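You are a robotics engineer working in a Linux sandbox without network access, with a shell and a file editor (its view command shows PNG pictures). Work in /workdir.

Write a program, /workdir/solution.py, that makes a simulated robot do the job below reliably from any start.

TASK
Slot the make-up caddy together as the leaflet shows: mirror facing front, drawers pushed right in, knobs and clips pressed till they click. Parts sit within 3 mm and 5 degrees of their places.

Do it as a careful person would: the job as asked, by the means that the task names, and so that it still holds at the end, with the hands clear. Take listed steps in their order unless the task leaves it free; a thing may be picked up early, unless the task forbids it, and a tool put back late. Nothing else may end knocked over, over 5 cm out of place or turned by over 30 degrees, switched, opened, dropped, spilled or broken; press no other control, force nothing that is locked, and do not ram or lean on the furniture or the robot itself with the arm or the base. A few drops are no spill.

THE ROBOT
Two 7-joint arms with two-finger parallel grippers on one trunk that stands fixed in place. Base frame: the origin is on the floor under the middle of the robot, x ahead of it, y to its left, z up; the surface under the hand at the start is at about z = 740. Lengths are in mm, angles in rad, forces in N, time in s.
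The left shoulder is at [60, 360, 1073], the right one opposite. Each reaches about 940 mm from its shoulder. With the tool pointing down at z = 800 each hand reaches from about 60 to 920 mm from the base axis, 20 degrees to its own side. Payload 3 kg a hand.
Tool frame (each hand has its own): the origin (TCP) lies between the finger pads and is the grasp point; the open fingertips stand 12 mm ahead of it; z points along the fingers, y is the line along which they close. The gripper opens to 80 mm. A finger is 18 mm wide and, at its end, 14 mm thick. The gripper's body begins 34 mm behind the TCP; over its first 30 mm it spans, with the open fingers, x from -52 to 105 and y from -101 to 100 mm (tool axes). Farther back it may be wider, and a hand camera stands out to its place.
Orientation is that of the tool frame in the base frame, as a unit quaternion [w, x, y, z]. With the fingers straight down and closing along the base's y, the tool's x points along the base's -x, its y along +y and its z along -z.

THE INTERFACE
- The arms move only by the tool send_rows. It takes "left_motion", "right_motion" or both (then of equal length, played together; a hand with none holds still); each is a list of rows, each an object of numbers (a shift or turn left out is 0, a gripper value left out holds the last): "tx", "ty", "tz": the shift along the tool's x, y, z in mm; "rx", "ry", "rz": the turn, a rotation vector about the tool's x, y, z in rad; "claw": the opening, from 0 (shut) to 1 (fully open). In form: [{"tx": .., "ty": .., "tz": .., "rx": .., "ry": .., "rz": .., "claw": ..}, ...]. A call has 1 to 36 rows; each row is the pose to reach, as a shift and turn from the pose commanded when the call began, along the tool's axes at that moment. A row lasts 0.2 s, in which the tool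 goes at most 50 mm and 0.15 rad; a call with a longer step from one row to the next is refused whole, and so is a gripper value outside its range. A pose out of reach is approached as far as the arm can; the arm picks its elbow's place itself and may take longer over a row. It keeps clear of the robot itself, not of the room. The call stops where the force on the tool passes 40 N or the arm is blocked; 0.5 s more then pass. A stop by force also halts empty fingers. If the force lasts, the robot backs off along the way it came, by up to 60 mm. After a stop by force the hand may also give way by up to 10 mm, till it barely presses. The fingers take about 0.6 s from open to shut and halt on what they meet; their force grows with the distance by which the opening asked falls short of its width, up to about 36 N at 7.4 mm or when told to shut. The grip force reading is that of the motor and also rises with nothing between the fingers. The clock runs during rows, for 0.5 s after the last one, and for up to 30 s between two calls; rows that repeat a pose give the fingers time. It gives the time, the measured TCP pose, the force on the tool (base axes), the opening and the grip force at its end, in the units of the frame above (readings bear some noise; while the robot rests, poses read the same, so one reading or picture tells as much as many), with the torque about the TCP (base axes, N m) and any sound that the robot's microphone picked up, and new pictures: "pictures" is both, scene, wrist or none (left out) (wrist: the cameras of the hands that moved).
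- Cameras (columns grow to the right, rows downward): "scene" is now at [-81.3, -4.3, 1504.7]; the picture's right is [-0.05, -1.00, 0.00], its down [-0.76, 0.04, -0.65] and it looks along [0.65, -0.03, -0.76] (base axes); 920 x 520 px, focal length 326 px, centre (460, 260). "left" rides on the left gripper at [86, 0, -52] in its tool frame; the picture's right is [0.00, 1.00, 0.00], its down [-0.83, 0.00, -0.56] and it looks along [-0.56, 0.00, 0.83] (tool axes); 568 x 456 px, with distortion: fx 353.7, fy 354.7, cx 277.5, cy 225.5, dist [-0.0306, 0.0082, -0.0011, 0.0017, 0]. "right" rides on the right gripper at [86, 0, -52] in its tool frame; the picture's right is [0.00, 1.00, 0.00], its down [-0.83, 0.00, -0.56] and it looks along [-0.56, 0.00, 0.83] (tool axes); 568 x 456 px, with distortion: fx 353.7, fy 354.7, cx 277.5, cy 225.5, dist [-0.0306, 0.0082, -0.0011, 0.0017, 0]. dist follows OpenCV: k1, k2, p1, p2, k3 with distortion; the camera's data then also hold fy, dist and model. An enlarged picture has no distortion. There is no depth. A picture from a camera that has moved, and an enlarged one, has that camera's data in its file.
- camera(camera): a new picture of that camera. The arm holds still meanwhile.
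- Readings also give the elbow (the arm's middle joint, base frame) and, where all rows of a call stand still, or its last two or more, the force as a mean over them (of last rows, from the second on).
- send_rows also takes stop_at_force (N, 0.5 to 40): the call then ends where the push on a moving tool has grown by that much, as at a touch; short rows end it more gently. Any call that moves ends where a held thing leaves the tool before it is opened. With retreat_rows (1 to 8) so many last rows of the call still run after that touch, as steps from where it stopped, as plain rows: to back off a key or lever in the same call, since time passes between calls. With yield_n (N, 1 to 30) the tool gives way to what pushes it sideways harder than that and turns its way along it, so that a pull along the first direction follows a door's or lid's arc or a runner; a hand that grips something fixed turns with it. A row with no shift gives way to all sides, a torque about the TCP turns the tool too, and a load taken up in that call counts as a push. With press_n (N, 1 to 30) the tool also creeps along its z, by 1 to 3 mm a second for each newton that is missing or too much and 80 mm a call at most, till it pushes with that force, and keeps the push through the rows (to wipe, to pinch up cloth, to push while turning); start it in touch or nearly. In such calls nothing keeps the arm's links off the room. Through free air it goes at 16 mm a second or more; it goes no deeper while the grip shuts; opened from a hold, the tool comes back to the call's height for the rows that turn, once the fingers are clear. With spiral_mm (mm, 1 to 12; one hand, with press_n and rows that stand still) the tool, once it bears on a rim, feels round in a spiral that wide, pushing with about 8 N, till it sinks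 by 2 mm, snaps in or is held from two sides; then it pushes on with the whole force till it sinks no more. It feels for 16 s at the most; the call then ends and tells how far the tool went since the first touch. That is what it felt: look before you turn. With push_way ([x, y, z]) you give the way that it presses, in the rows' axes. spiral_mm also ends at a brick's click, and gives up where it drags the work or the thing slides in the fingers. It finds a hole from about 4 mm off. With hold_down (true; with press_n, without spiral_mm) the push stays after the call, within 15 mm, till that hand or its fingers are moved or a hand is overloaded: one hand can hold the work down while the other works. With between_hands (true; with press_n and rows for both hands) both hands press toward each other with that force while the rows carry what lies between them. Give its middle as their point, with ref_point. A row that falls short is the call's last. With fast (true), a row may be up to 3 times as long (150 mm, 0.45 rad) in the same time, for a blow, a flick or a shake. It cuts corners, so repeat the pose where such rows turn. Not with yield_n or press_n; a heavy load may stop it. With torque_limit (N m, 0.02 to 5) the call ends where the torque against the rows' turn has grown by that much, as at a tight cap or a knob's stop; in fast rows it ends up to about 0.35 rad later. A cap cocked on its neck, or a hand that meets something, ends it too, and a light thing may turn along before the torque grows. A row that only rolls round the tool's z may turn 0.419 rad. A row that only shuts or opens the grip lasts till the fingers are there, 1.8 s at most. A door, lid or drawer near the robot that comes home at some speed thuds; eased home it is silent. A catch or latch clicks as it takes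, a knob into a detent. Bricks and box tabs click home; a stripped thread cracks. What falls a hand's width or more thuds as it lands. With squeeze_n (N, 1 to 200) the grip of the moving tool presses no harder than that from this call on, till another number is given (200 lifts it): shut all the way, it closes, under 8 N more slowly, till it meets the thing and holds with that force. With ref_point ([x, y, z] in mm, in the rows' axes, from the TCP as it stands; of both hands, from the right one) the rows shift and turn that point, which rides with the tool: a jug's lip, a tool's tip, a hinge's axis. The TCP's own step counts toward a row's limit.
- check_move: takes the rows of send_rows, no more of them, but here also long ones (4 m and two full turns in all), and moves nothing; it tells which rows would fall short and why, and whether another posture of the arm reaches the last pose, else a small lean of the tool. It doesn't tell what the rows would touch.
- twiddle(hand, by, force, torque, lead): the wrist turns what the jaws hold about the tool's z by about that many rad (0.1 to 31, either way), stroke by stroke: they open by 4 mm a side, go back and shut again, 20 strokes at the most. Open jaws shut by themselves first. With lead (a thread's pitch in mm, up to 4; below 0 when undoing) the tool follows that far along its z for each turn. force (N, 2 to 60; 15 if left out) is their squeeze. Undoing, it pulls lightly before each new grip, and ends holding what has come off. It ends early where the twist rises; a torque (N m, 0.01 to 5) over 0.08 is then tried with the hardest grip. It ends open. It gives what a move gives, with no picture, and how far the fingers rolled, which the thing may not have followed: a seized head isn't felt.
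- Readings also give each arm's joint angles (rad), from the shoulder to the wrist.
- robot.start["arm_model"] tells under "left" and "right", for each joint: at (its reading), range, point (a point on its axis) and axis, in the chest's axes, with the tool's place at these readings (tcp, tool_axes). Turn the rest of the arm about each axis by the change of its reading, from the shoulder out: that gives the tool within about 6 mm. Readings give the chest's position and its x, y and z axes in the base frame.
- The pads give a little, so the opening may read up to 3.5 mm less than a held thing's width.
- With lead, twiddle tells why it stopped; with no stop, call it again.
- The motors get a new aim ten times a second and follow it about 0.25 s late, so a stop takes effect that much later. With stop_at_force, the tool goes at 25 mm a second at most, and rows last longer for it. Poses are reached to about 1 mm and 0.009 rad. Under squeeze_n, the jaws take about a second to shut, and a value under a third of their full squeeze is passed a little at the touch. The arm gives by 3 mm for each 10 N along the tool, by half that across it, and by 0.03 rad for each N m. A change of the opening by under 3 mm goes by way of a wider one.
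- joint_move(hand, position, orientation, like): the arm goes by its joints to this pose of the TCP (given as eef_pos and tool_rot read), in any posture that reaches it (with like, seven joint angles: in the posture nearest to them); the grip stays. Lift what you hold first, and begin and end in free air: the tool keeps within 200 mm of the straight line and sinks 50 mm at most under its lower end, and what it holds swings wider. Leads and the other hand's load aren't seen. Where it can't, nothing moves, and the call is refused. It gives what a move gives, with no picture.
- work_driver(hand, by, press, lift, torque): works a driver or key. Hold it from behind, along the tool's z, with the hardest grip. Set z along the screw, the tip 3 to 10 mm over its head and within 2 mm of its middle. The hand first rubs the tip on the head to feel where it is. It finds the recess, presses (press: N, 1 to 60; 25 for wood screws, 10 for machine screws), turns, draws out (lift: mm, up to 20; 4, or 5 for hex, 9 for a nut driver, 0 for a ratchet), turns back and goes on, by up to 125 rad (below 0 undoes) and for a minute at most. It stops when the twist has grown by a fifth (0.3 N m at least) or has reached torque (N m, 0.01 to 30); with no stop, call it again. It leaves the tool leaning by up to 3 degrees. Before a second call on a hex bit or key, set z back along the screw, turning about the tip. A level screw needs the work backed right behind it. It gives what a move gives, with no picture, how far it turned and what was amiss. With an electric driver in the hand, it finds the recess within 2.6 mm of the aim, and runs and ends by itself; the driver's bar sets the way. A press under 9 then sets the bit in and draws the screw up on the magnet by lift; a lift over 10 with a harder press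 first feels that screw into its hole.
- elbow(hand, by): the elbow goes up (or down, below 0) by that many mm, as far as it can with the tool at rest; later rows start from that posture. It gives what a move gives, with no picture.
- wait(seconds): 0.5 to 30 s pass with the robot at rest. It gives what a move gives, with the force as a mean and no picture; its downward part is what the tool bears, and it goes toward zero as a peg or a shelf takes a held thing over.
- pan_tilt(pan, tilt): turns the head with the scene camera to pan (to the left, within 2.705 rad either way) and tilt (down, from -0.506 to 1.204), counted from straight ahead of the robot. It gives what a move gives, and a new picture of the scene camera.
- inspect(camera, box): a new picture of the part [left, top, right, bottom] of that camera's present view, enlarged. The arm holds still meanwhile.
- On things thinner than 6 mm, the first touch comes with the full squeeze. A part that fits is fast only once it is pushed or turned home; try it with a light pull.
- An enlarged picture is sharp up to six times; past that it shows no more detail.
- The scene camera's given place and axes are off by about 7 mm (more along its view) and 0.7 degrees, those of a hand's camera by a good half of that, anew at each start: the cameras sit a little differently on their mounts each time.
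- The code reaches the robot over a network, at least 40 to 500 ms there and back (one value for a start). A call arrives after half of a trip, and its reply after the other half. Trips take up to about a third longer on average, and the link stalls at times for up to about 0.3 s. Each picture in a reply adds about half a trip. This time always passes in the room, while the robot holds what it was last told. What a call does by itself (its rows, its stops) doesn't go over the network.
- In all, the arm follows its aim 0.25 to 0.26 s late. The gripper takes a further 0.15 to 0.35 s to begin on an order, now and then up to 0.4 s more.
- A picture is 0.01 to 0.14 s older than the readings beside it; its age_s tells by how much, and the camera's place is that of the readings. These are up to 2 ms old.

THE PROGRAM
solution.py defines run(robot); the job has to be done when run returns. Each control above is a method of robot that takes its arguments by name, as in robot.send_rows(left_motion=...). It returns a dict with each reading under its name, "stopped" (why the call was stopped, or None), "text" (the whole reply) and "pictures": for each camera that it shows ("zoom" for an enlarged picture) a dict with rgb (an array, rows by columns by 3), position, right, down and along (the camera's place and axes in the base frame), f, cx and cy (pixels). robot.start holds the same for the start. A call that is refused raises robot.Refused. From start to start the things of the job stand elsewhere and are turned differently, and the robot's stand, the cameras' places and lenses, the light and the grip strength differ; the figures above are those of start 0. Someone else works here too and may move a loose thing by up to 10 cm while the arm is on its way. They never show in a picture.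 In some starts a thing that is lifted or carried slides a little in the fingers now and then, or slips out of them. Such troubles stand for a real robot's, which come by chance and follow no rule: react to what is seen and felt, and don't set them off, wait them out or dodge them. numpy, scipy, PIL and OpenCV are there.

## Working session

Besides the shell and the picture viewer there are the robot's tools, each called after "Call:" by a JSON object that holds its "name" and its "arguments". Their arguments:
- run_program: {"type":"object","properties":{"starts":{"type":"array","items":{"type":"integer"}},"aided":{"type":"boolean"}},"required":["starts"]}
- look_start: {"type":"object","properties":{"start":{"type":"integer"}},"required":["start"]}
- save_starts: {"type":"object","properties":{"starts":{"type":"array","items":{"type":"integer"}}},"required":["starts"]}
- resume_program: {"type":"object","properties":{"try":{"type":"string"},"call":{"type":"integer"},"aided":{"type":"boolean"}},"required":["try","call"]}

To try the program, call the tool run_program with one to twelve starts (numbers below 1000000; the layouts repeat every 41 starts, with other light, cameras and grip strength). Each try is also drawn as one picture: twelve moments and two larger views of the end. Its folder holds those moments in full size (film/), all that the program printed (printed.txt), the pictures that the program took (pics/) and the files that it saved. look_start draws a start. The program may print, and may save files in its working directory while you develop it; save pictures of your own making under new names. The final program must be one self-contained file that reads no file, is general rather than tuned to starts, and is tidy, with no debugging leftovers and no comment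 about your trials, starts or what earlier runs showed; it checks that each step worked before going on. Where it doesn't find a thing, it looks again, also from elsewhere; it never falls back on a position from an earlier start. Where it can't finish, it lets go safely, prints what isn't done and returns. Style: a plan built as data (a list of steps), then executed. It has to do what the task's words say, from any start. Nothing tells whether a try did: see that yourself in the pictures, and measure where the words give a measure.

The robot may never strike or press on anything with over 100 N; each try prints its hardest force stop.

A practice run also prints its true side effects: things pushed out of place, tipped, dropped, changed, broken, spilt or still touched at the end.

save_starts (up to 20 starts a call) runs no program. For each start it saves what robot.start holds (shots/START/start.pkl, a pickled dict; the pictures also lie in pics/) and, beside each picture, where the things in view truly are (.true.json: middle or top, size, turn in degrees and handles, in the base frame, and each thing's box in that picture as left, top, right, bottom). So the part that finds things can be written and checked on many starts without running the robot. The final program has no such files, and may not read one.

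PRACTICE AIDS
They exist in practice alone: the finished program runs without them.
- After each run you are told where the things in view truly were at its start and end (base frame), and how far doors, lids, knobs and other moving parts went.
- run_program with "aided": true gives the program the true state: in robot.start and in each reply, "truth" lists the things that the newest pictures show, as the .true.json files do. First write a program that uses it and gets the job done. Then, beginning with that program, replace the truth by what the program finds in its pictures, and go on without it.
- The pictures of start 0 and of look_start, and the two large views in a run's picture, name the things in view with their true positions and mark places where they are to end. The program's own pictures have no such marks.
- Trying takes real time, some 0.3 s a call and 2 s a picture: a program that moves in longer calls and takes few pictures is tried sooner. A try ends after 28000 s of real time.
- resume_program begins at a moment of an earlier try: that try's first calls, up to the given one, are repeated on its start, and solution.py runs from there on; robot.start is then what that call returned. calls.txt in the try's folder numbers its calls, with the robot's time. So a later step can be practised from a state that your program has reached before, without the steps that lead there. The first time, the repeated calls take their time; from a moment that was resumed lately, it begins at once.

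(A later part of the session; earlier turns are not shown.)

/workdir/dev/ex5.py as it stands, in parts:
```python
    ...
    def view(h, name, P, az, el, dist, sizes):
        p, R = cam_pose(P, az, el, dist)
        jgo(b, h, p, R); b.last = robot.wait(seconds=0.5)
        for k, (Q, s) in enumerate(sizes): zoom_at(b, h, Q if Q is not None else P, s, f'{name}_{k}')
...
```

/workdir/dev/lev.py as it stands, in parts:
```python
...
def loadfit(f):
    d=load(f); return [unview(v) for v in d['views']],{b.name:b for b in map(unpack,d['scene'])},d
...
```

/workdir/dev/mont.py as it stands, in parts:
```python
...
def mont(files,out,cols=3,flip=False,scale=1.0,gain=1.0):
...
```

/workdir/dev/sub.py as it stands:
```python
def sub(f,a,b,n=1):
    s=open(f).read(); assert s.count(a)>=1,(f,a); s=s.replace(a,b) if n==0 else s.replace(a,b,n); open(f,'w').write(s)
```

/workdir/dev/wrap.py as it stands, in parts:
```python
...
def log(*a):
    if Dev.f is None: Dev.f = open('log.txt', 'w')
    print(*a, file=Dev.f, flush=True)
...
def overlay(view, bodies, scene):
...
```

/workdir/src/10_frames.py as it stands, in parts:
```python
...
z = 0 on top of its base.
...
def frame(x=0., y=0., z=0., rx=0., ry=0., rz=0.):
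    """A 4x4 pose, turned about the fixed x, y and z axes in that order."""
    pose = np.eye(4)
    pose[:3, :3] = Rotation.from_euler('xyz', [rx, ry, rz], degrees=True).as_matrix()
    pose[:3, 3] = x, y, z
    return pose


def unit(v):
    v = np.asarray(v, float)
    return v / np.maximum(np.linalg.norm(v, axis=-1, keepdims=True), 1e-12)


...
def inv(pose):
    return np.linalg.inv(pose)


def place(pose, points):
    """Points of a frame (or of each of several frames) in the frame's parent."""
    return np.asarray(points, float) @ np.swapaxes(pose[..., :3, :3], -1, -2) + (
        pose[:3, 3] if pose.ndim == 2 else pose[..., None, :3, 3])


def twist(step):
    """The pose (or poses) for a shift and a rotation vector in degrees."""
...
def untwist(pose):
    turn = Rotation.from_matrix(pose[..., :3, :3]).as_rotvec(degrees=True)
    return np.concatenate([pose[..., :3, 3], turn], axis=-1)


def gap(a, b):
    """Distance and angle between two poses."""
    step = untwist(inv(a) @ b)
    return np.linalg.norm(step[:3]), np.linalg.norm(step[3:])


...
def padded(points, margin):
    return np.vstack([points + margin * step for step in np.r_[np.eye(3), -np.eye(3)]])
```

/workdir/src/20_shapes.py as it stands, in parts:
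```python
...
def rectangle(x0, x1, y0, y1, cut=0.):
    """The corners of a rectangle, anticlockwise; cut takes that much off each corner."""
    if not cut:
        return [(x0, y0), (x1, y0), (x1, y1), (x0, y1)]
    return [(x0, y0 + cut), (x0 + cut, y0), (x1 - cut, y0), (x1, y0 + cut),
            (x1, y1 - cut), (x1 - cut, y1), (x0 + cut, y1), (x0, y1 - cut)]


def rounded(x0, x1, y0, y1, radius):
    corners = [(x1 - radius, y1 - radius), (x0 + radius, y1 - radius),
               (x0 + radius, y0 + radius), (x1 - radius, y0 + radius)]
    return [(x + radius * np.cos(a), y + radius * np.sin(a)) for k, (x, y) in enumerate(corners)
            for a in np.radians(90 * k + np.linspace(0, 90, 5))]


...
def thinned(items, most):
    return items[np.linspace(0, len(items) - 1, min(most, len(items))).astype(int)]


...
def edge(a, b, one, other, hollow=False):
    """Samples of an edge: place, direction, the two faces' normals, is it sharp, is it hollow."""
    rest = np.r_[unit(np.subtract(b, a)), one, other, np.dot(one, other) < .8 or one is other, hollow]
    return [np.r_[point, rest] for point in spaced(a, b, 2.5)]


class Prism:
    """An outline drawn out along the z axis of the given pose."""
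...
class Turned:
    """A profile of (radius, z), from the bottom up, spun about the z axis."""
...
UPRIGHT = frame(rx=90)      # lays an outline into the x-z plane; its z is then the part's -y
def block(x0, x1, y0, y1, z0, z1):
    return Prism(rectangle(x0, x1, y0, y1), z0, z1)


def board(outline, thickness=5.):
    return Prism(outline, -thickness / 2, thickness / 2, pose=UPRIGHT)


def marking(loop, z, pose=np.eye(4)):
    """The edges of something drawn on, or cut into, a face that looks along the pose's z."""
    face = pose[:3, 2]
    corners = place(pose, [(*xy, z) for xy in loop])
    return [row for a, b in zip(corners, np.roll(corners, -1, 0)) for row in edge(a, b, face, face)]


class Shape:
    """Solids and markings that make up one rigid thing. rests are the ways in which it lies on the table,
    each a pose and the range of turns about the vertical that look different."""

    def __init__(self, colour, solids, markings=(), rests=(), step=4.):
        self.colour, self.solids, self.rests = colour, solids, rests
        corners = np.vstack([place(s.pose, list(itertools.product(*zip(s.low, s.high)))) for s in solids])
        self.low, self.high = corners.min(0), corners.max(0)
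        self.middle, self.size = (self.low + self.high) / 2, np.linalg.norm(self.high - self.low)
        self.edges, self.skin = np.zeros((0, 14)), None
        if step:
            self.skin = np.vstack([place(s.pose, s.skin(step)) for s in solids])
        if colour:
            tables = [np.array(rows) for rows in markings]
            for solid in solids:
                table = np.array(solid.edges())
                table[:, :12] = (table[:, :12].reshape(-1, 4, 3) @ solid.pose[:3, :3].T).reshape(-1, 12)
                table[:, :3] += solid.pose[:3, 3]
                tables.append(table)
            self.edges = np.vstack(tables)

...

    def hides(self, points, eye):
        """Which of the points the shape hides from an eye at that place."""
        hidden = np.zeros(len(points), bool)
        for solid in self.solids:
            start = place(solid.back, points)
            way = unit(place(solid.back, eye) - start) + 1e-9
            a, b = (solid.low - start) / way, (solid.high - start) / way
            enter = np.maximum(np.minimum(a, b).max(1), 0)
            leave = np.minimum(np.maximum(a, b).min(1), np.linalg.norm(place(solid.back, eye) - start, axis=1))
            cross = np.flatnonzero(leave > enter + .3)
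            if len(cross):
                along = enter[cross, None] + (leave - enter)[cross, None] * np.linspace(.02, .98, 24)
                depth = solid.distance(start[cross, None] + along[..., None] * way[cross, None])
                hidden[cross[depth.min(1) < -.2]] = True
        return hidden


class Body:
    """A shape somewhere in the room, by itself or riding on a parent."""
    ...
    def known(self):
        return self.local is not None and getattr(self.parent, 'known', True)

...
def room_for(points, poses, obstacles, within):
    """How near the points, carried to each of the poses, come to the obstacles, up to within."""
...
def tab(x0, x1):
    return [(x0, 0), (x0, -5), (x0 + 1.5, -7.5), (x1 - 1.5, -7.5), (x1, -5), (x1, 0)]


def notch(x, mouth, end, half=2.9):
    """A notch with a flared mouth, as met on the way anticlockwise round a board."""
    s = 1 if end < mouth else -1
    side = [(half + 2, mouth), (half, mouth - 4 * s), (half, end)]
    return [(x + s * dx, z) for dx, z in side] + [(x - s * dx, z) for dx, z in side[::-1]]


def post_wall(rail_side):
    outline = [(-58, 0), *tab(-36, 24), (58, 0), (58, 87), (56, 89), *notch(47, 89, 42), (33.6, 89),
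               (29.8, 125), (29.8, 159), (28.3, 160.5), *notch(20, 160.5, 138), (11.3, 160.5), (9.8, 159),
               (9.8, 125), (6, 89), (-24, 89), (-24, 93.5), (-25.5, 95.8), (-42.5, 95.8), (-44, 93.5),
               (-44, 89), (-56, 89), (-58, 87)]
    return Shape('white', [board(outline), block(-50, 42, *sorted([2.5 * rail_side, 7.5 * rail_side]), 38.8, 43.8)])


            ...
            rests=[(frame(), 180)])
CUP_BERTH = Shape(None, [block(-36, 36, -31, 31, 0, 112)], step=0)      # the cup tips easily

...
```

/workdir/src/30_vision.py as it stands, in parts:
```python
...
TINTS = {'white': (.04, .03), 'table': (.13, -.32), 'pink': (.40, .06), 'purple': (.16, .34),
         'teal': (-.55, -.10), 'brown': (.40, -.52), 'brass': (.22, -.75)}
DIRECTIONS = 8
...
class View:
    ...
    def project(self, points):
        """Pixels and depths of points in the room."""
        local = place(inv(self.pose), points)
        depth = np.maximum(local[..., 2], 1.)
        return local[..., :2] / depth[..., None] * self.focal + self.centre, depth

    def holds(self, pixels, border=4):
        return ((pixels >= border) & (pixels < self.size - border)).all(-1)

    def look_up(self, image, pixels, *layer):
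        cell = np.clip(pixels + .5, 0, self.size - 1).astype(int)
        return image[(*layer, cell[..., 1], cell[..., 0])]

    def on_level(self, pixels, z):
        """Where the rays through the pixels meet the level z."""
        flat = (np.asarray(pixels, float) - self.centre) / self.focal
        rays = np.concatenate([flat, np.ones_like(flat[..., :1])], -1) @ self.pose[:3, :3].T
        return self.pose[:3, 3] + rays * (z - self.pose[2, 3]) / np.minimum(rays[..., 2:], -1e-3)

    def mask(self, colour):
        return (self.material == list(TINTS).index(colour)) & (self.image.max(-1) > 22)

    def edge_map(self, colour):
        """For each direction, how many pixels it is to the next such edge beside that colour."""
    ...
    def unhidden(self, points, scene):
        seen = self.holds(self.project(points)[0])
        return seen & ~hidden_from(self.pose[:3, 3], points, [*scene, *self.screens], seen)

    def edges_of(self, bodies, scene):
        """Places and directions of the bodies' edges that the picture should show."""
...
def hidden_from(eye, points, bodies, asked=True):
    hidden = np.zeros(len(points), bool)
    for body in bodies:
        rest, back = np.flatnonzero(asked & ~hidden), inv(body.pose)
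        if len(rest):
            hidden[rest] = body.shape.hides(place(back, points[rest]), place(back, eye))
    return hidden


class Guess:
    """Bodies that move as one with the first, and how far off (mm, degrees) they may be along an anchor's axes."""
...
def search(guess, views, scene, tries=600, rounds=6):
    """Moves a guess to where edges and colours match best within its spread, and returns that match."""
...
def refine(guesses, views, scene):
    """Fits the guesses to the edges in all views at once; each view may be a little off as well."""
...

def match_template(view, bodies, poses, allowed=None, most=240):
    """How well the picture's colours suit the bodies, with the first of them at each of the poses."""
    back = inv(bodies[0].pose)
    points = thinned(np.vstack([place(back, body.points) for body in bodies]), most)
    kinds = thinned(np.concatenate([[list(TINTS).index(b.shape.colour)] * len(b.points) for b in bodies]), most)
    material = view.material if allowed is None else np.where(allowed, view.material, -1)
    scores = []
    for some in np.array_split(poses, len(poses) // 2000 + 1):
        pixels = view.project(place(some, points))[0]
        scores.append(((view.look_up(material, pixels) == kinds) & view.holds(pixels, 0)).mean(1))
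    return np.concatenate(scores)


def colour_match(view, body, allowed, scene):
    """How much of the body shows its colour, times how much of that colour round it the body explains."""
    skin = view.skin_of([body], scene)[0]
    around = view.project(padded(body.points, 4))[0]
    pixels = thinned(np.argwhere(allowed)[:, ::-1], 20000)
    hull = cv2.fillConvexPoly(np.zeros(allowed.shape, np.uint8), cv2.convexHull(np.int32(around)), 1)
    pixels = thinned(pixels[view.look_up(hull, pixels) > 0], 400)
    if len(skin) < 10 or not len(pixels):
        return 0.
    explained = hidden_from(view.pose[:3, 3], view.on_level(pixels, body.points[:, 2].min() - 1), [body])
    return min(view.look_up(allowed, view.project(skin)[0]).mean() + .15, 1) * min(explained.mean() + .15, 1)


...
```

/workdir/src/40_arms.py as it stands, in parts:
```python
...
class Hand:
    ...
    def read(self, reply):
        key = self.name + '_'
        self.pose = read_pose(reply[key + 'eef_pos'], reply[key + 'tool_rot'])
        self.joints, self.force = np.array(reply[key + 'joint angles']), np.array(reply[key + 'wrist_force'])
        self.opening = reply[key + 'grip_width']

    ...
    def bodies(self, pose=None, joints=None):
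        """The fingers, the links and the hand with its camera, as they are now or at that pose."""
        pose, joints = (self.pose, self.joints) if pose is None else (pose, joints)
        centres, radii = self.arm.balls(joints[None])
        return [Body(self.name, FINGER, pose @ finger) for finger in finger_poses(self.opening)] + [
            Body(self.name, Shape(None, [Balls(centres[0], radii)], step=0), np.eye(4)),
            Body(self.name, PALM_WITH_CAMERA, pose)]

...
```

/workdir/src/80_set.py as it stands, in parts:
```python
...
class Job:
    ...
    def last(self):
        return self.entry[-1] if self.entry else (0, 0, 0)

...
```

View /workdir/pics/a.png

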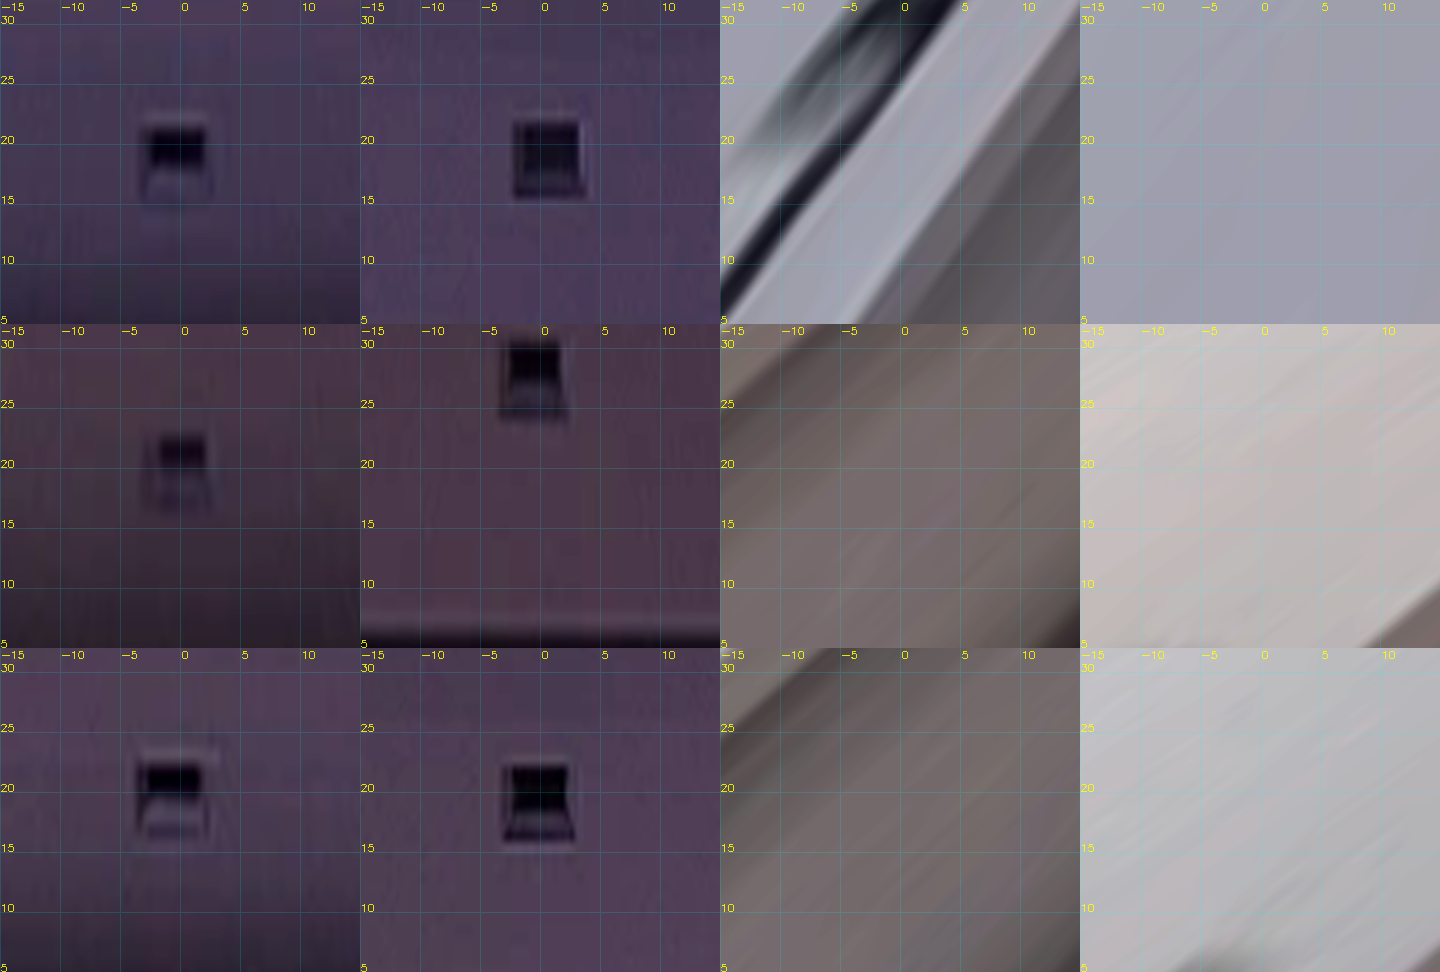

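View /workdir/pics/b.png

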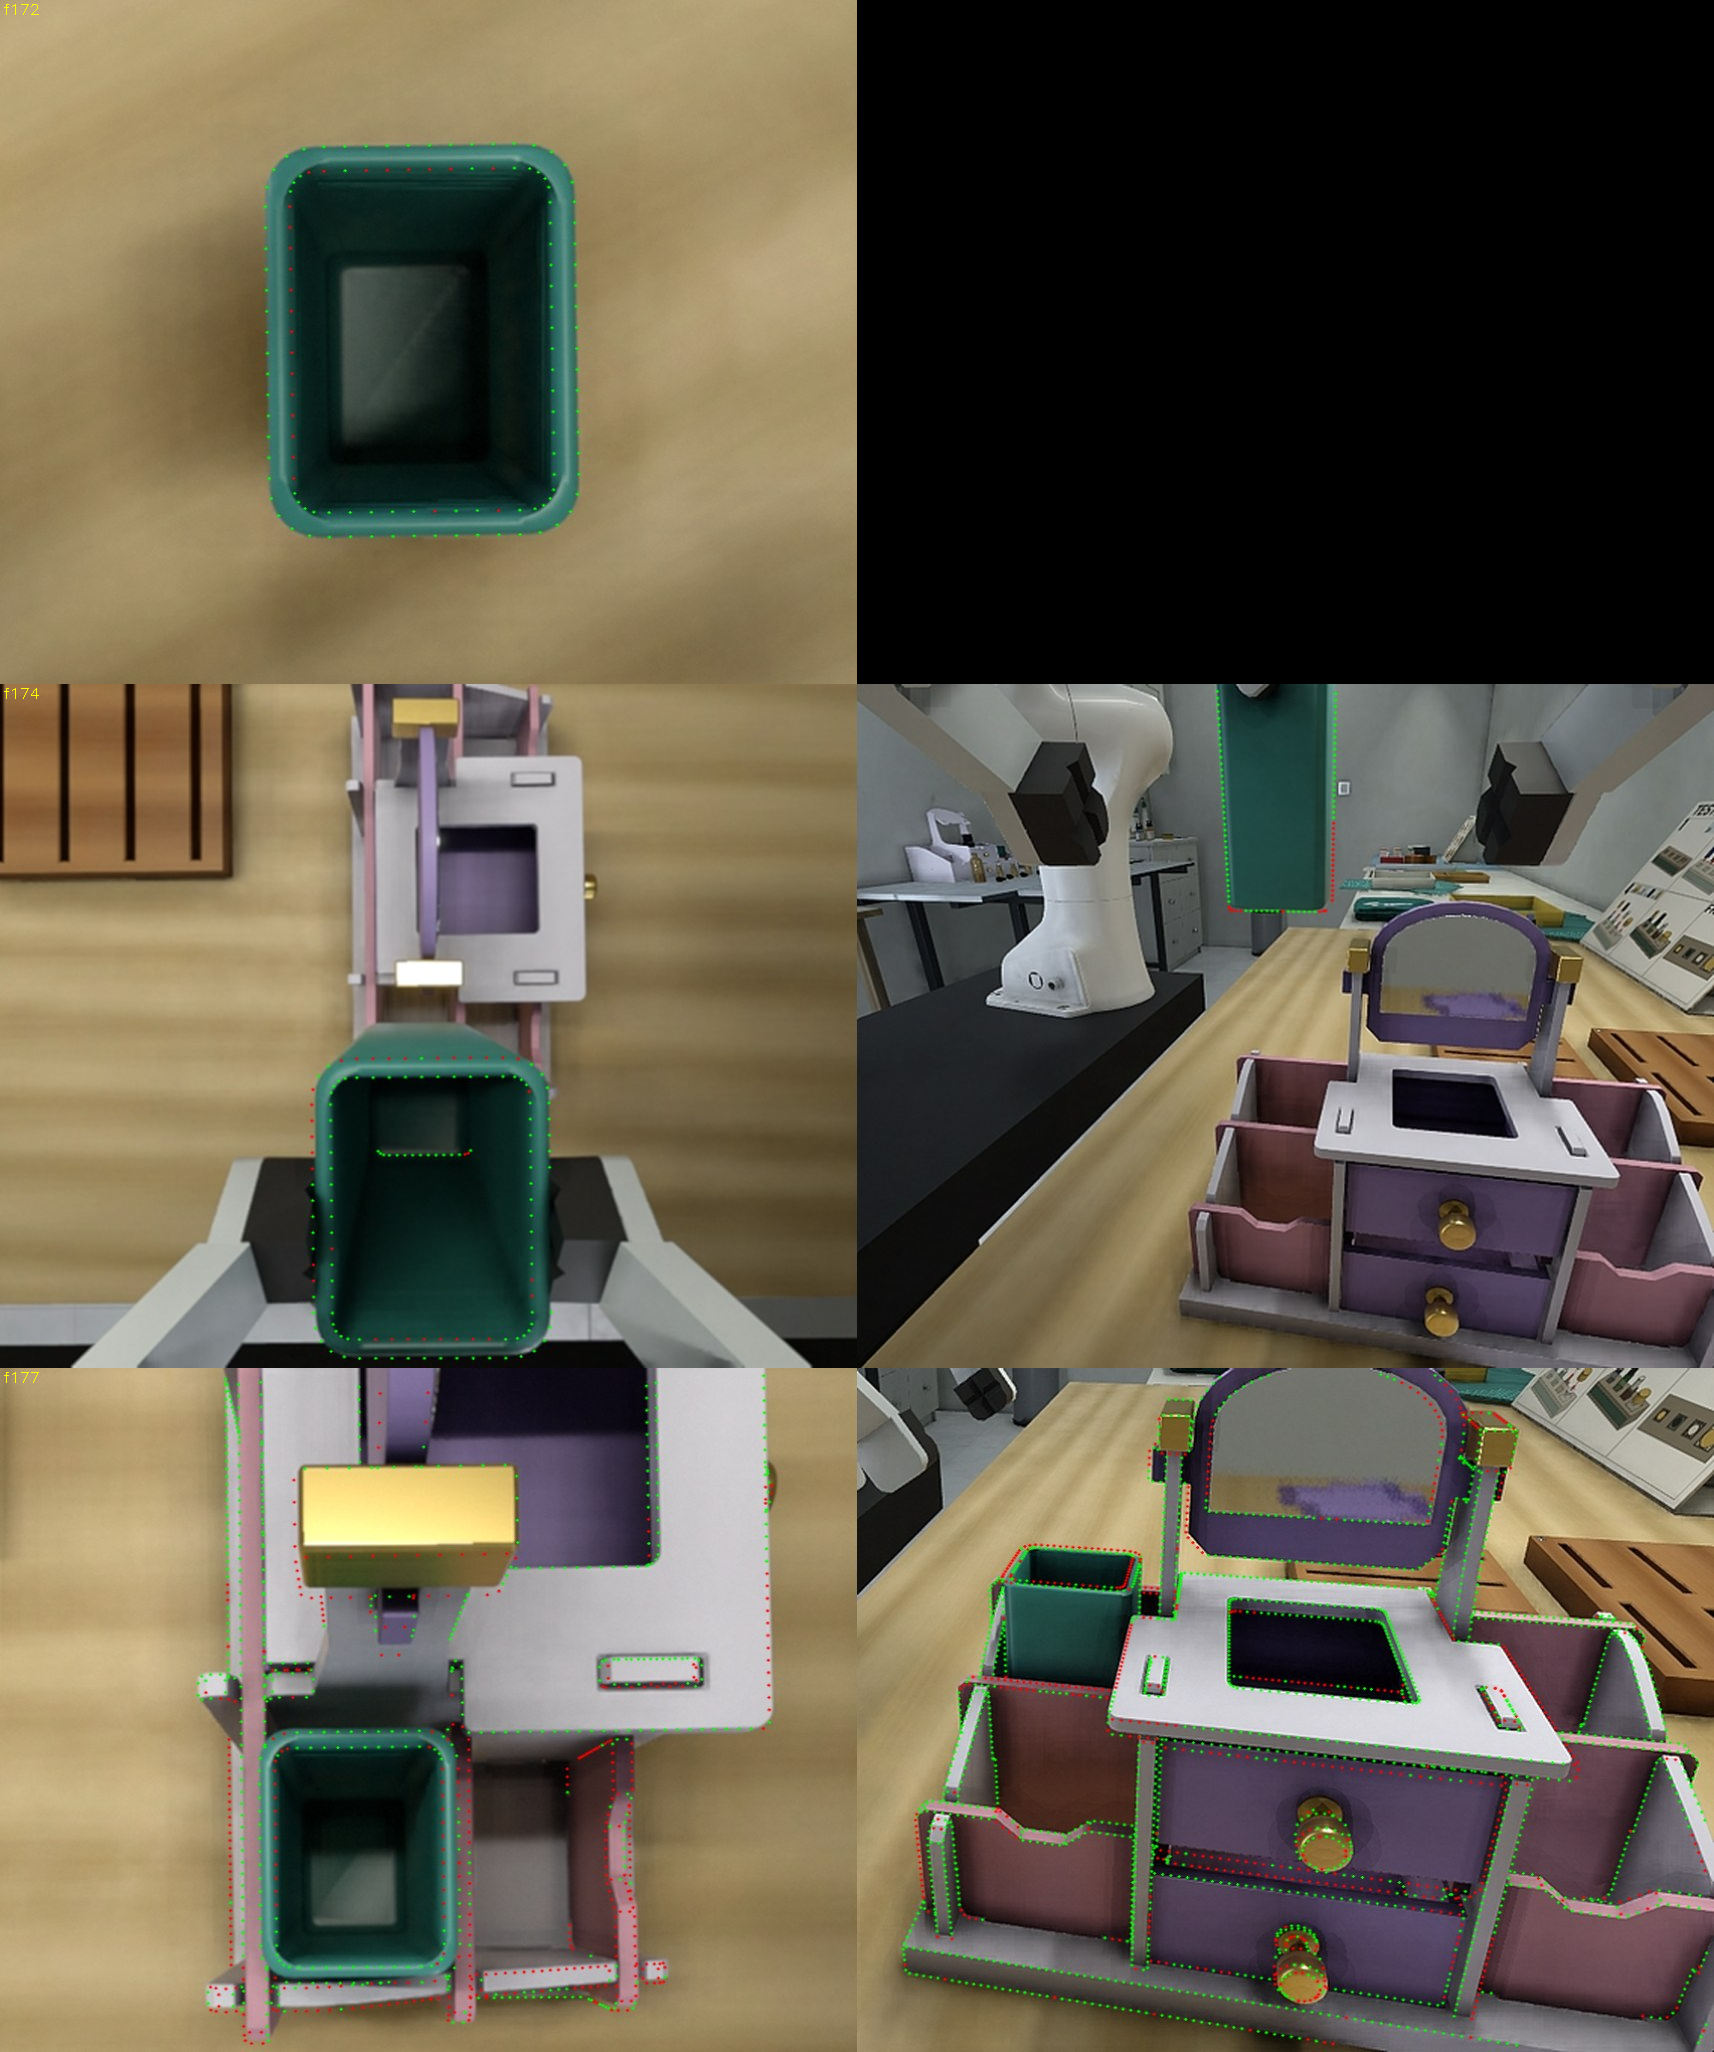

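```bash
cd /workdir; cp -r src src_bak_2100; cat > /tmp/e1.py <<'E'
exec(open('dev/sub.py').read())
f='src/20_shapes.py'
sub(f,'''    """The edges of something drawn on, or cut into, a face that looks along the pose's z."""
    face = pose[:3, 2]
    corners = place(pose, [(*xy, z) for xy in loop])
    return [row for a, b in zip(corners, np.roll(corners, -1, 0)) for row in edge(a, b, face, face)]
''','''    """The edges (anticlockwise) of something drawn on, or cut into, a face that looks along the pose's z."""
    face = pose[:3, 2]
    corners = place(pose, [(*xy, z) for xy in loop])
    return np.array([row for a, b in zip(corners, np.roll(corners, -1, 0)) for row in edge(a, b, face, face)])
''')
sub(f,'''    """Solids and markings that make up one rigid thing. rests are the ways in which it lies on the table,
    each a pose and the range of turns about the vertical that look different."""

    def __init__(self, colour, solids, markings=(), rests=(), step=4.):
        self.colour, self.solids, self.rests = colour, solids, rests
''','''    """The solids that make up one rigid thing. rests are the poses in which it lies over a spot on the table.
    flip is the axis about which half a turn changes nothing but the place of its mark, if it has one."""

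    def __init__(self, colour, solids, rests=(), mark=None, flip=None, step=4.):
        self.colour, self.solids, self.rests, self.mark = colour, solids, rests, mark
''')
sub(f,'''        self.edges, self.skin = np.zeros((0, 14)), None
''','''        self.flip = frame(*self.middle, **{'r' + flip: 180}) @ frame(*-self.middle) if flip else np.eye(4)
        self.edges, self.skin = np.zeros((0, 14)), None
''')
sub(f,"tables = [np.array(rows) for rows in markings]","tables = [] if mark is None else [mark]")
sub(f,'''    def hides(self, points, eye):
        """Which of the points the shape hides from an eye at that place."""
        hidden = np.zeros(len(points), bool)
''','''    def screening(self, points, eye):
        """How far before each point an eye at that place meets the shape; 0 where it sees the point."""
        result = np.zeros(len(points))
''')
sub(f,'''                hidden[cross[depth.min(1) < -.2]] = True
        return hidden
''','''                result[cross] = np.maximum(result[cross], (along * (depth < -.2)).max(1))
        return result
''')
s=open(f).read()
a=s.index("def post_wall(rail_side)"); b=s.index("CUP_BERTH")
s=s[:a]+'''FLAT = [frame(z=2.5, rx=90), frame(z=2.5, rx=-90)]      # how a board lies


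def post_wall(rail_side):
    outline = [(-58, 0), *tab(-36, 24), (58, 0), (58, 87), (56, 89), *notch(47, 89, 42), (33.6, 89),
               (29.8, 125), (29.8, 159), (28.3, 160.5), *notch(20, 160.5, 138), (11.3, 160.5), (9.8, 159),
               (9.8, 125), (6, 89), (-24, 89), (-24, 93.5), (-25.5, 95.8), (-42.5, 95.8), (-44, 93.5),
               (-44, 89), (-56, 89), (-58, 87)]
    rail = block(-50, 42, *sorted([2.5 * rail_side, 7.5 * rail_side]), 38.8, 43.8)
    return Shape('white', [board(outline), rail], FLAT)


def pocket_board(top_line, notch_top):
    return Shape('pink', [board([(-36, 0), *tab(-26, 14), *notch(26, 0, notch_top), (36, 0), *top_line])], FLAT)


def arch(half, shoulder, top):
    return [(half * np.cos(a), shoulder + (top - shoulder) * np.sin(a)) for a in np.linspace(0, np.pi, 17)]


ARROW = [(10, -15), (-10, -15), (-10, -33), (-25, -33), (0, -55), (25, -33), (10, -33)]
BASE = Shape('white', [block(-126, 126, -64, 64, -12, 0)], [frame(z=12)], marking(ARROW, 0), 'z')
RIGHT_POST_WALL, LEFT_POST_WALL = post_wall(1), post_wall(-1)
SIDE_WALL = Shape('white', [board([
    (-58, 0), *tab(-36, 24), (58, 0), (58, 80), (55, 84), *notch(47, 84, 41.5), (35, 84), (25, 80.5),
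    (4.9, 67), *notch(0, 66, 31.5)[1:-1], (-4.9, 64), (-20, 58),
    (-41.1, 48), *notch(-46, 46, 21.5)[1:-1], (-50.9, 45), (-55, 45), (-58, 42)])], FLAT)
BACK_BOARD = Shape('pink', [board([
    (-123.5, 0), *[p for x in (-113.5, -48.5, 48.5, 113.5) for p in notch(x, 0, 42.5)],
    (123.5, 0), (123.5, 81), (120.5, 84), (-120.5, 84), (-123.5, 81)])], FLAT)
DIVIDER = pocket_board([(36, 61), (33, 64), (-36, 64)], 32.4)
POCKET_FRONT = pocket_board([(36, 41), (33, 44), (9.5, 44), (1, 37), (-13.5, 37), (-21.5, 44), (-36, 44)], 22.4)
SHELF = Shape('pink', [Prism(rectangle(-45.5, 45.5, -47.5, 47.5), 0, 5,
                             [rounded(8, 33, -22, 22, 3), rounded(-33, -8, -22, 22, 3)])],
              [frame(z=16), frame()], flip='y')
WINDOW_BOARD = Shape('white', [Prism(
    [(-60, -50.75), (60, -50.75), (60, 11), (45.5, 11), (45.5, 50.75), (-45.5, 50.75), (-45.5, 11), (-60, 11)], 0, 5,
    [rounded(-27, 27, -29, 31, 3), rectangle(45.7, 51.3, -37.3, -16.7), rectangle(-51.3, -45.7, -37.3, -16.7)])],
    [frame(z=16), frame()], flip='y')
DRAWER = Shape('purple', [Prism(rectangle(-45, 45, -50, 50), 0, 37, [rectangle(-41.5, 41.5, -45, 46.5)]),
                          block(-41.5, 41.5, -45, 46.5, 0, 3)],
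               [frame()], marking(rectangle(-3, 3, 15.5, 21.5), 50, UPRIGHT), 'z')
MIRROR = Shape('purple', [board([
    (-42.3, 7), (-35.3, 0), (35.3, 0), (42.3, 7), (42.3, 26), (56, 26), (56, 38), (42.3, 38),
    *arch(42.3, 46, 74), (-42.3, 38), (-56, 38), (-56, 26), (-42.3, 26)])],
    FLAT, marking([(-36, 16.5), (36, 16.5), *arch(36, 45, 67)], 3, UPRIGHT), 'z')
KNOB_ON_ITS_SIDE = frame(z=6.5, ry=88)
KNOB = Shape('brass', [Turned([(1.3, -6), (2.2, -4.5), (2.2, 0), (6, 0), (6, 1), (3, 1.2), (3, 6.5), (7, 9),
                               (7, 14.5), (5.5, 16)])], [frame(z=22), frame(z=16, rx=180), KNOB_ON_ITS_SIDE], step=2)
CLIP = Shape('brass', [block(-12.5, 12.5, -5, 5, 0, 12.5)], [frame(), frame(z=5, rx=90)],
             marking(rectangle(-10.3, 10.3, -2.8, 2.8), 0, frame(rx=180)), 'x', step=2)
CUP_MOUTH = rounded(-21.7, 21.7, -16.7, 16.7, 4)
CUP = Shape('teal', [Prism(rounded(-24, 24, -19, 19, 6), 0, 100)],
            [frame(), frame(z=19, rx=90), frame(z=24, ry=90)], marking(CUP_MOUTH, 100), 'x')
'''+s[b:]
open(f,'w').write(s)

f='src/30_vision.py'
sub(f,"hidden[rest] = body.shape.hides(place(back, points[rest]), place(back, eye))","hidden[rest] = body.shape.screening(place(back, points[rest]), place(back, eye)) > 0")
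sub(f,'''        return (self.material == list(TINTS).index(colour)) & (self.image.max(-1) > 22)
''','''        glint = (self.image[..., :2].min(-1) > 235) & (colour == 'brass')
        return (self.material == list(TINTS).index(colour)) & (self.image.max(-1) > 22) | glint
''')
s=open(f).read()
a=s.index("def match_template")
s=s[:a]+'''def colour_match(view, bodies, poses):
    """How well the picture's colours suit the bodies, with the first of them at each of the poses."""
    points = thinned(place(inv(bodies[0].pose), np.vstack([body.points for body in bodies])), 240)
    kinds = thinned(np.concatenate([[list(TINTS).index(b.shape.colour)] * len(b.points) for b in bodies]), 240)
    scores = []
    for some in np.array_split(poses, len(poses) // 2000 + 1):
        pixels = view.project(place(some, points))[0]
        scores.append(((view.look_up(view.material, pixels) == kinds) & view.holds(pixels, 0)).mean(1))
    return np.concatenate(scores)


def mark_contrast(view, body, scene):
    """How much the picture changes across the edges at which the body's mark should be."""
    mark = body.shape.mark
    inward = np.cross(mark[:, 6:9], mark[:, 3:6])
    points = place(body.pose, mark[:, None, :3] + np.linspace(-1, 3, 9)[:, None] * inward[:, None])
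    points = points[view.unhidden(points[:, 0], scene)]
    profiles = np.log(view.look_up(view.image, view.project(points)[0]) + 10)
    return np.percentile(np.ptp(profiles, axis=1).max(1), 70) if len(points) else 0.


def pixels_to(mask):
    return cv2.distanceTransform(np.uint8(~mask), cv2.DIST_L2, 3)


class Clue:
    """What a view tells of where a thing of some colour is, given the things that are known.
    Pixels of that colour which no known thing explains are called fresh."""

    def __init__(self, view, colour, known, level):
        self.view, self.level, eye = view, level, view.pose[:3, 3]
        grid = np.stack(np.meshgrid(*[np.arange(1, size, 3) for size in view.size]), -1)
        far = view.on_level(grid.reshape(-1, 2), level)
        before, alike = np.zeros(len(far)), np.zeros(len(far), np.uint8)
        for body in [*known, *view.screens]:
            found = body.shape.screening(place(inv(body.pose), far), place(inv(body.pose), eye))
            alike[found > before] = body.shape.colour in (colour, None)
            before = np.maximum(before, found)
        depth = view.project(far + unit(eye - far) * before[:, None])[1]
        self.depth, alike = (np.kron(image.reshape(grid.shape[:2]), np.ones((3, 3), np.uint8))[:view.size[1], :view.size[0]]
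                             for image in (depth, alike))
        self.mask = cv2.morphologyEx(np.uint8(view.mask(colour)), cv2.MORPH_OPEN, np.ones((3, 3))) > 0
        self.fresh = self.mask & (pixels_to(alike > 0) > 2 + 1.5 * view.focal / self.depth)
        self.to_colour, self.to_fresh = pixels_to(self.mask), pixels_to(self.fresh)
        drawn = np.zeros(self.mask.shape, np.uint8)
        points, directions = view.edges_of(known, known)
        ends = view.project(points[:, None] + directions[:, None] * [[-1.3], [1.3]])[0]
        cv2.polylines(drawn, np.int32(ends), False, 1)
        self.known_edge = pixels_to(drawn > 0) < 1.5 + .7 * view.focal / self.depth
        self.to_edge = view.edge_map(colour)

    def meet(self, points, tolerance):
        """The points' pixels, whether each is in sight, and the tolerance in pixels."""
        pixels, depth = self.view.project(points)
        shown = self.view.holds(pixels) & (depth < self.view.look_up(self.depth, pixels) + 4)
        return pixels, shown, np.maximum(tolerance * self.view.focal / depth, 1.2)

    def colour_score(self, points, tolerance):
        pixels, shown, slack = self.meet(points, tolerance)
        near, fresh = (1 / (1 + (self.view.look_up(image, pixels) / slack) ** 2) for image in (self.to_colour, self.to_fresh))
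        return shown * (near + .7 * fresh - .7)

    def edge_score(self, points, ahead, tolerance):
        pixels, shown, slack = self.meet(points, tolerance)
        along = self.view.project(ahead)[0] - pixels
        kinds = np.round(np.arctan2(along[..., 0], -along[..., 1]) / np.pi * DIRECTIONS).astype(int) % DIRECTIONS
        near = 1 / (1 + (self.view.look_up(self.to_edge, pixels, kinds) / slack) ** 2)
        return shown * ~self.view.look_up(self.known_edge, pixels) * (near - .3)

    def tally(self, body):
        """In mm2 or so: what should show of the body, how much of that has its colour,
        the fresh pixels round it, and how much of those it explains."""
        pixels, shown, slack = self.meet(body.points, .7)
        coloured = shown & (self.view.look_up(self.to_colour, pixels) < slack)
        around = self.view.project(padded(body.points, 3 + body.shape.size / 10))[0]
        hull = cv2.fillConvexPoly(np.zeros(self.mask.shape, np.uint8), cv2.convexHull(np.int32(around)), 1)
        fresh = np.argwhere(self.fresh & (hull > 0))[:, ::-1]
        if len(fresh) < 20:
            return shown.mean(), coloured.mean(), 0, 0
        explained = hidden_from(self.view.pose[:3, 3], self.view.on_level(thinned(fresh, 400), self.level - 9), [body])
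        share = len(fresh) / hull.sum()
        return shown.mean(), coloured.mean(), share, share * explained.mean()


def seek(group, views, others, spot, radius, inside):
    """Looks for the group's first body round a spot on the table, where inside allows. With one view it is taken
    to be at rest, with more it may be in any pose. Returns how sure the find is, and the body's pose."""
    body, before, level = group[0], group[0].local, spot[2]
    shape, dice = body.shape, np.random.default_rng(len(others) + len(views))
    clues = [Clue(view, shape.colour, others, level) for view in views]
    centred = frame(*-shape.middle)
    skin = place(centred, thinned(shape.skin, 50))
    edges = thinned(shape.edges[(shape.edges[:, 12] > 0) & (shape.edges[:, 13] == 0)], 50)
    edges = place(centred, [edges[:, :3], edges[:, :3] + edges[:, 3:6] * .1])

    def score(poses, tolerance):
        points, (on_edges, ahead) = place(poses, skin), (place(poses, ends) for ends in edges)
        sunk = np.maximum(level - 1 - points[..., 2].min(1), 0)
        return sum(clue.colour_score(points, tolerance).mean(1) + clue.edge_score(on_edges, ahead, tolerance).mean(1)
                   - sunk / tolerance / 5 for clue in clues)

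    # Each way of lying is a height and a tilt for the shape's middle, and says which of the six axes are free.
    lying, tumbled = np.array([1, 1, 0, 0, 0, 1]), np.ones(6)
    ways = [(frame(*place(rest, shape.middle) * [0, 0, 1]) @ twist(untwist(rest) * [0, 0, 0, 1, 1, 1]), lying)
            for rest in shape.rests]
    if len(views) > 1:
        ways += [(pose, tumbled) for pose, _ in ways] + [(np.eye(4), tumbled), (None, tumbled), (None, tumbled)]
    tolerance, seeds = max(shape.size / 14, 2), []
    for pose, freedom in ways:
        spots = spot + dice.uniform((-radius, -radius, 0), (radius, radius, 1e-9), (100000, 3))
        spots[:, 2] += dice.choice([25, 100, 180], len(spots)) * dice.random(len(spots)) * freedom[2]
        spots = spots[inside(spots)] + (0 if pose is None else pose[:3, 3])
        rating = sum(clue.colour_score(spots, tolerance) for clue in clues) / len(clues)
        spots = spots[np.argsort(-12 * rating - dice.gumbel(size=len(spots)))[:1000]].repeat(4, 0)
        poses = twist(np.c_[spots, np.zeros((len(spots), 2)), dice.uniform(-180, 180, len(spots))])
        poses[:, :3, :3] = poses[:, :3, :3] @ (
            Rotation.random(len(spots), random_state=dice).as_matrix() if pose is None else pose[:3, :3])
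        poses = poses[np.argsort(-score(poses, tolerance))[:40]]
        seeds += [(pose, freedom) for pose in poses]
    poses, freedom = map(np.array, zip(*seeds))
    for shrink in .72 ** np.arange(9):
        steps = dice.normal(size=(len(poses), 24, 6)) * freedom[:, None] * np.repeat([tolerance, 14], 3) * shrink
        steps *= np.linspace(0, 1.5, 24)[:, None]
        children = twist(steps.reshape(-1, 6)).reshape(-1, 24, 4, 4)
        children[..., :3, :3] = children[..., :3, :3] @ poses[:, None, :3, :3]
        children[..., :3, 3] += poses[:, None, :3, 3]
        scores = score(children.reshape(-1, 4, 4), max(tolerance * shrink, tolerance / 5)).reshape(-1, 24)
        order = np.argsort(-scores.max(1))[:max(int(.8 * len(poses)), 40)]
        poses, freedom = children[order, scores.argmax(1)[order]], freedom[order]

    best, tried = (0., None), []
    for pose, free in zip(poses @ centred, freedom):
        cloud = place(pose, thinned(shape.skin, 30))
        if len(tried) == 10 or any(np.array_equal(free, kind) and np.all(np.less(gap(pose, other), (tolerance, 15)))
                                   for other, kind in tried):
            continue
        tried.append((pose, free))
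        body.pose = pose
        guess = Guess(group, np.repeat([tolerance / 3, 2.5], 3) * np.maximum(free, .02 if len(views) > 1 else .15))
        search(guess, views, others + group, tries=240, rounds=4)
        refine([guess], views, others + group)
        shown, coloured, fresh, explained = np.sum([clue.tally(body) for clue in clues], 0)
        sunk = max(-room_for(shape.skin, body.pose[None], others, 1)[0], level - body.points[:, 2].min())
        quality = (guess.support * min(coloured / max(shown, .3) + .1, 1) * min((explained + .03) / (fresh + .03) + .1, 1)
                   - .02 * free[2] - .03 * max(sunk - 1.5, 0) * free[2])
        best = max(best, (quality, body.pose), key=lambda result: result[0])
    body.local = before
    return best
'''
open(f,'w').write(s)
sub('src/60_survey.py','match_template(view','colour_match(view')
E
python /tmp/e1.py; cat > dev/t14.py <<'E'
import os
os.environ['OMP_NUM_THREADS']=os.environ['OPENBLAS_NUM_THREADS']='1'
exec(open('/workdir/dev/lev.py').read().split("if __name__")[0])
ims=[]
for f in sorted(glob.glob('runs/022*/lost*.pkl')):
    views,sc,d=loadfit(f); n,s,last=d['lost']; b=Body(n,eval(s)); others=list(sc.values())
    t=time.time(); q,p=seek([b],views[1:],others,np.r_[last[:2,3],740.],200,lambda s: np.ones(len(s),bool))
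    print(f,n,f'{q:.2f} {time.time()-t:.0f}s',untwist(p),flush=True); b.pose=p
    ims+=[overlay(v,[b],others+[b],1) for v in views[1:5]]
mont(ims,'pics/a.png',4,scale=.8)
E
python dev/t14.py
```

```text
Traceback (most recent call last):
  File "/workdir/dev/t14.py", line 7, in <module>
    t=time.time(); q,p=seek([b],views[1:],others,np.r_[last[:2,3],740.],200,lambda s: np.ones(len(s),bool))
                       ~~~~^^^^^^^^^^^^^^^^^^^^^^^^^^^^^^^^^^^^^^^^^^^^^^^^^^^^^^^^^^^^^^^^^^^^^^^^^^^^^^^^
  File "/workdir/src/30_vision.py", line 330, in seek
    clues = [Clue(view, shape.colour, others, level) for view in views]
             ~~~~^^^^^^^^^^^^^^^^^^^^^^^^^^^^^^^^^^^
  File "/workdir/src/30_vision.py", line 283, in __init__
    self.fresh = self.mask & (pixels_to(alike > 0) > 2 + 1.5 * view.focal / self.depth)
                 ~~~~~~~~~~^~~~~~~~~~~~~~~~~~~~~~~~~~~~~~~~~~~~~~~~~~~~~~~~~~~~~~~~~~~~
ValueError: operands could not be broadcast together with shapes (453,568) (453,567) 
```

```bash
cd /workdir; python - <<'E'
exec(open('dev/sub.py').read())
sub('src/30_vision.py','np.arange(1, size, 3) for size','np.arange(1, size + 1, 3) for size')
E
python dev/t14.py
```

```text
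runs/022_start3/lost06.pkl right side wall 0.75 8s [598.64 -82.91 757.88   4.54  -4.82  89.93]
runs/022_start4/lost13.pkl shelf 0.93 3s [ 727.61 -386.86  755.99    0.02    0.     90.04]
runs/022_start5/lost11.pkl right divider 0.85 7s [645.97  -0.11 744.04  36.67  77.5  109.3 ]
runs/022_start5/lost14.pkl window board 0.25 7s [ 813.1  -212.64  787.99  102.97 -101.93  -41.35]
```

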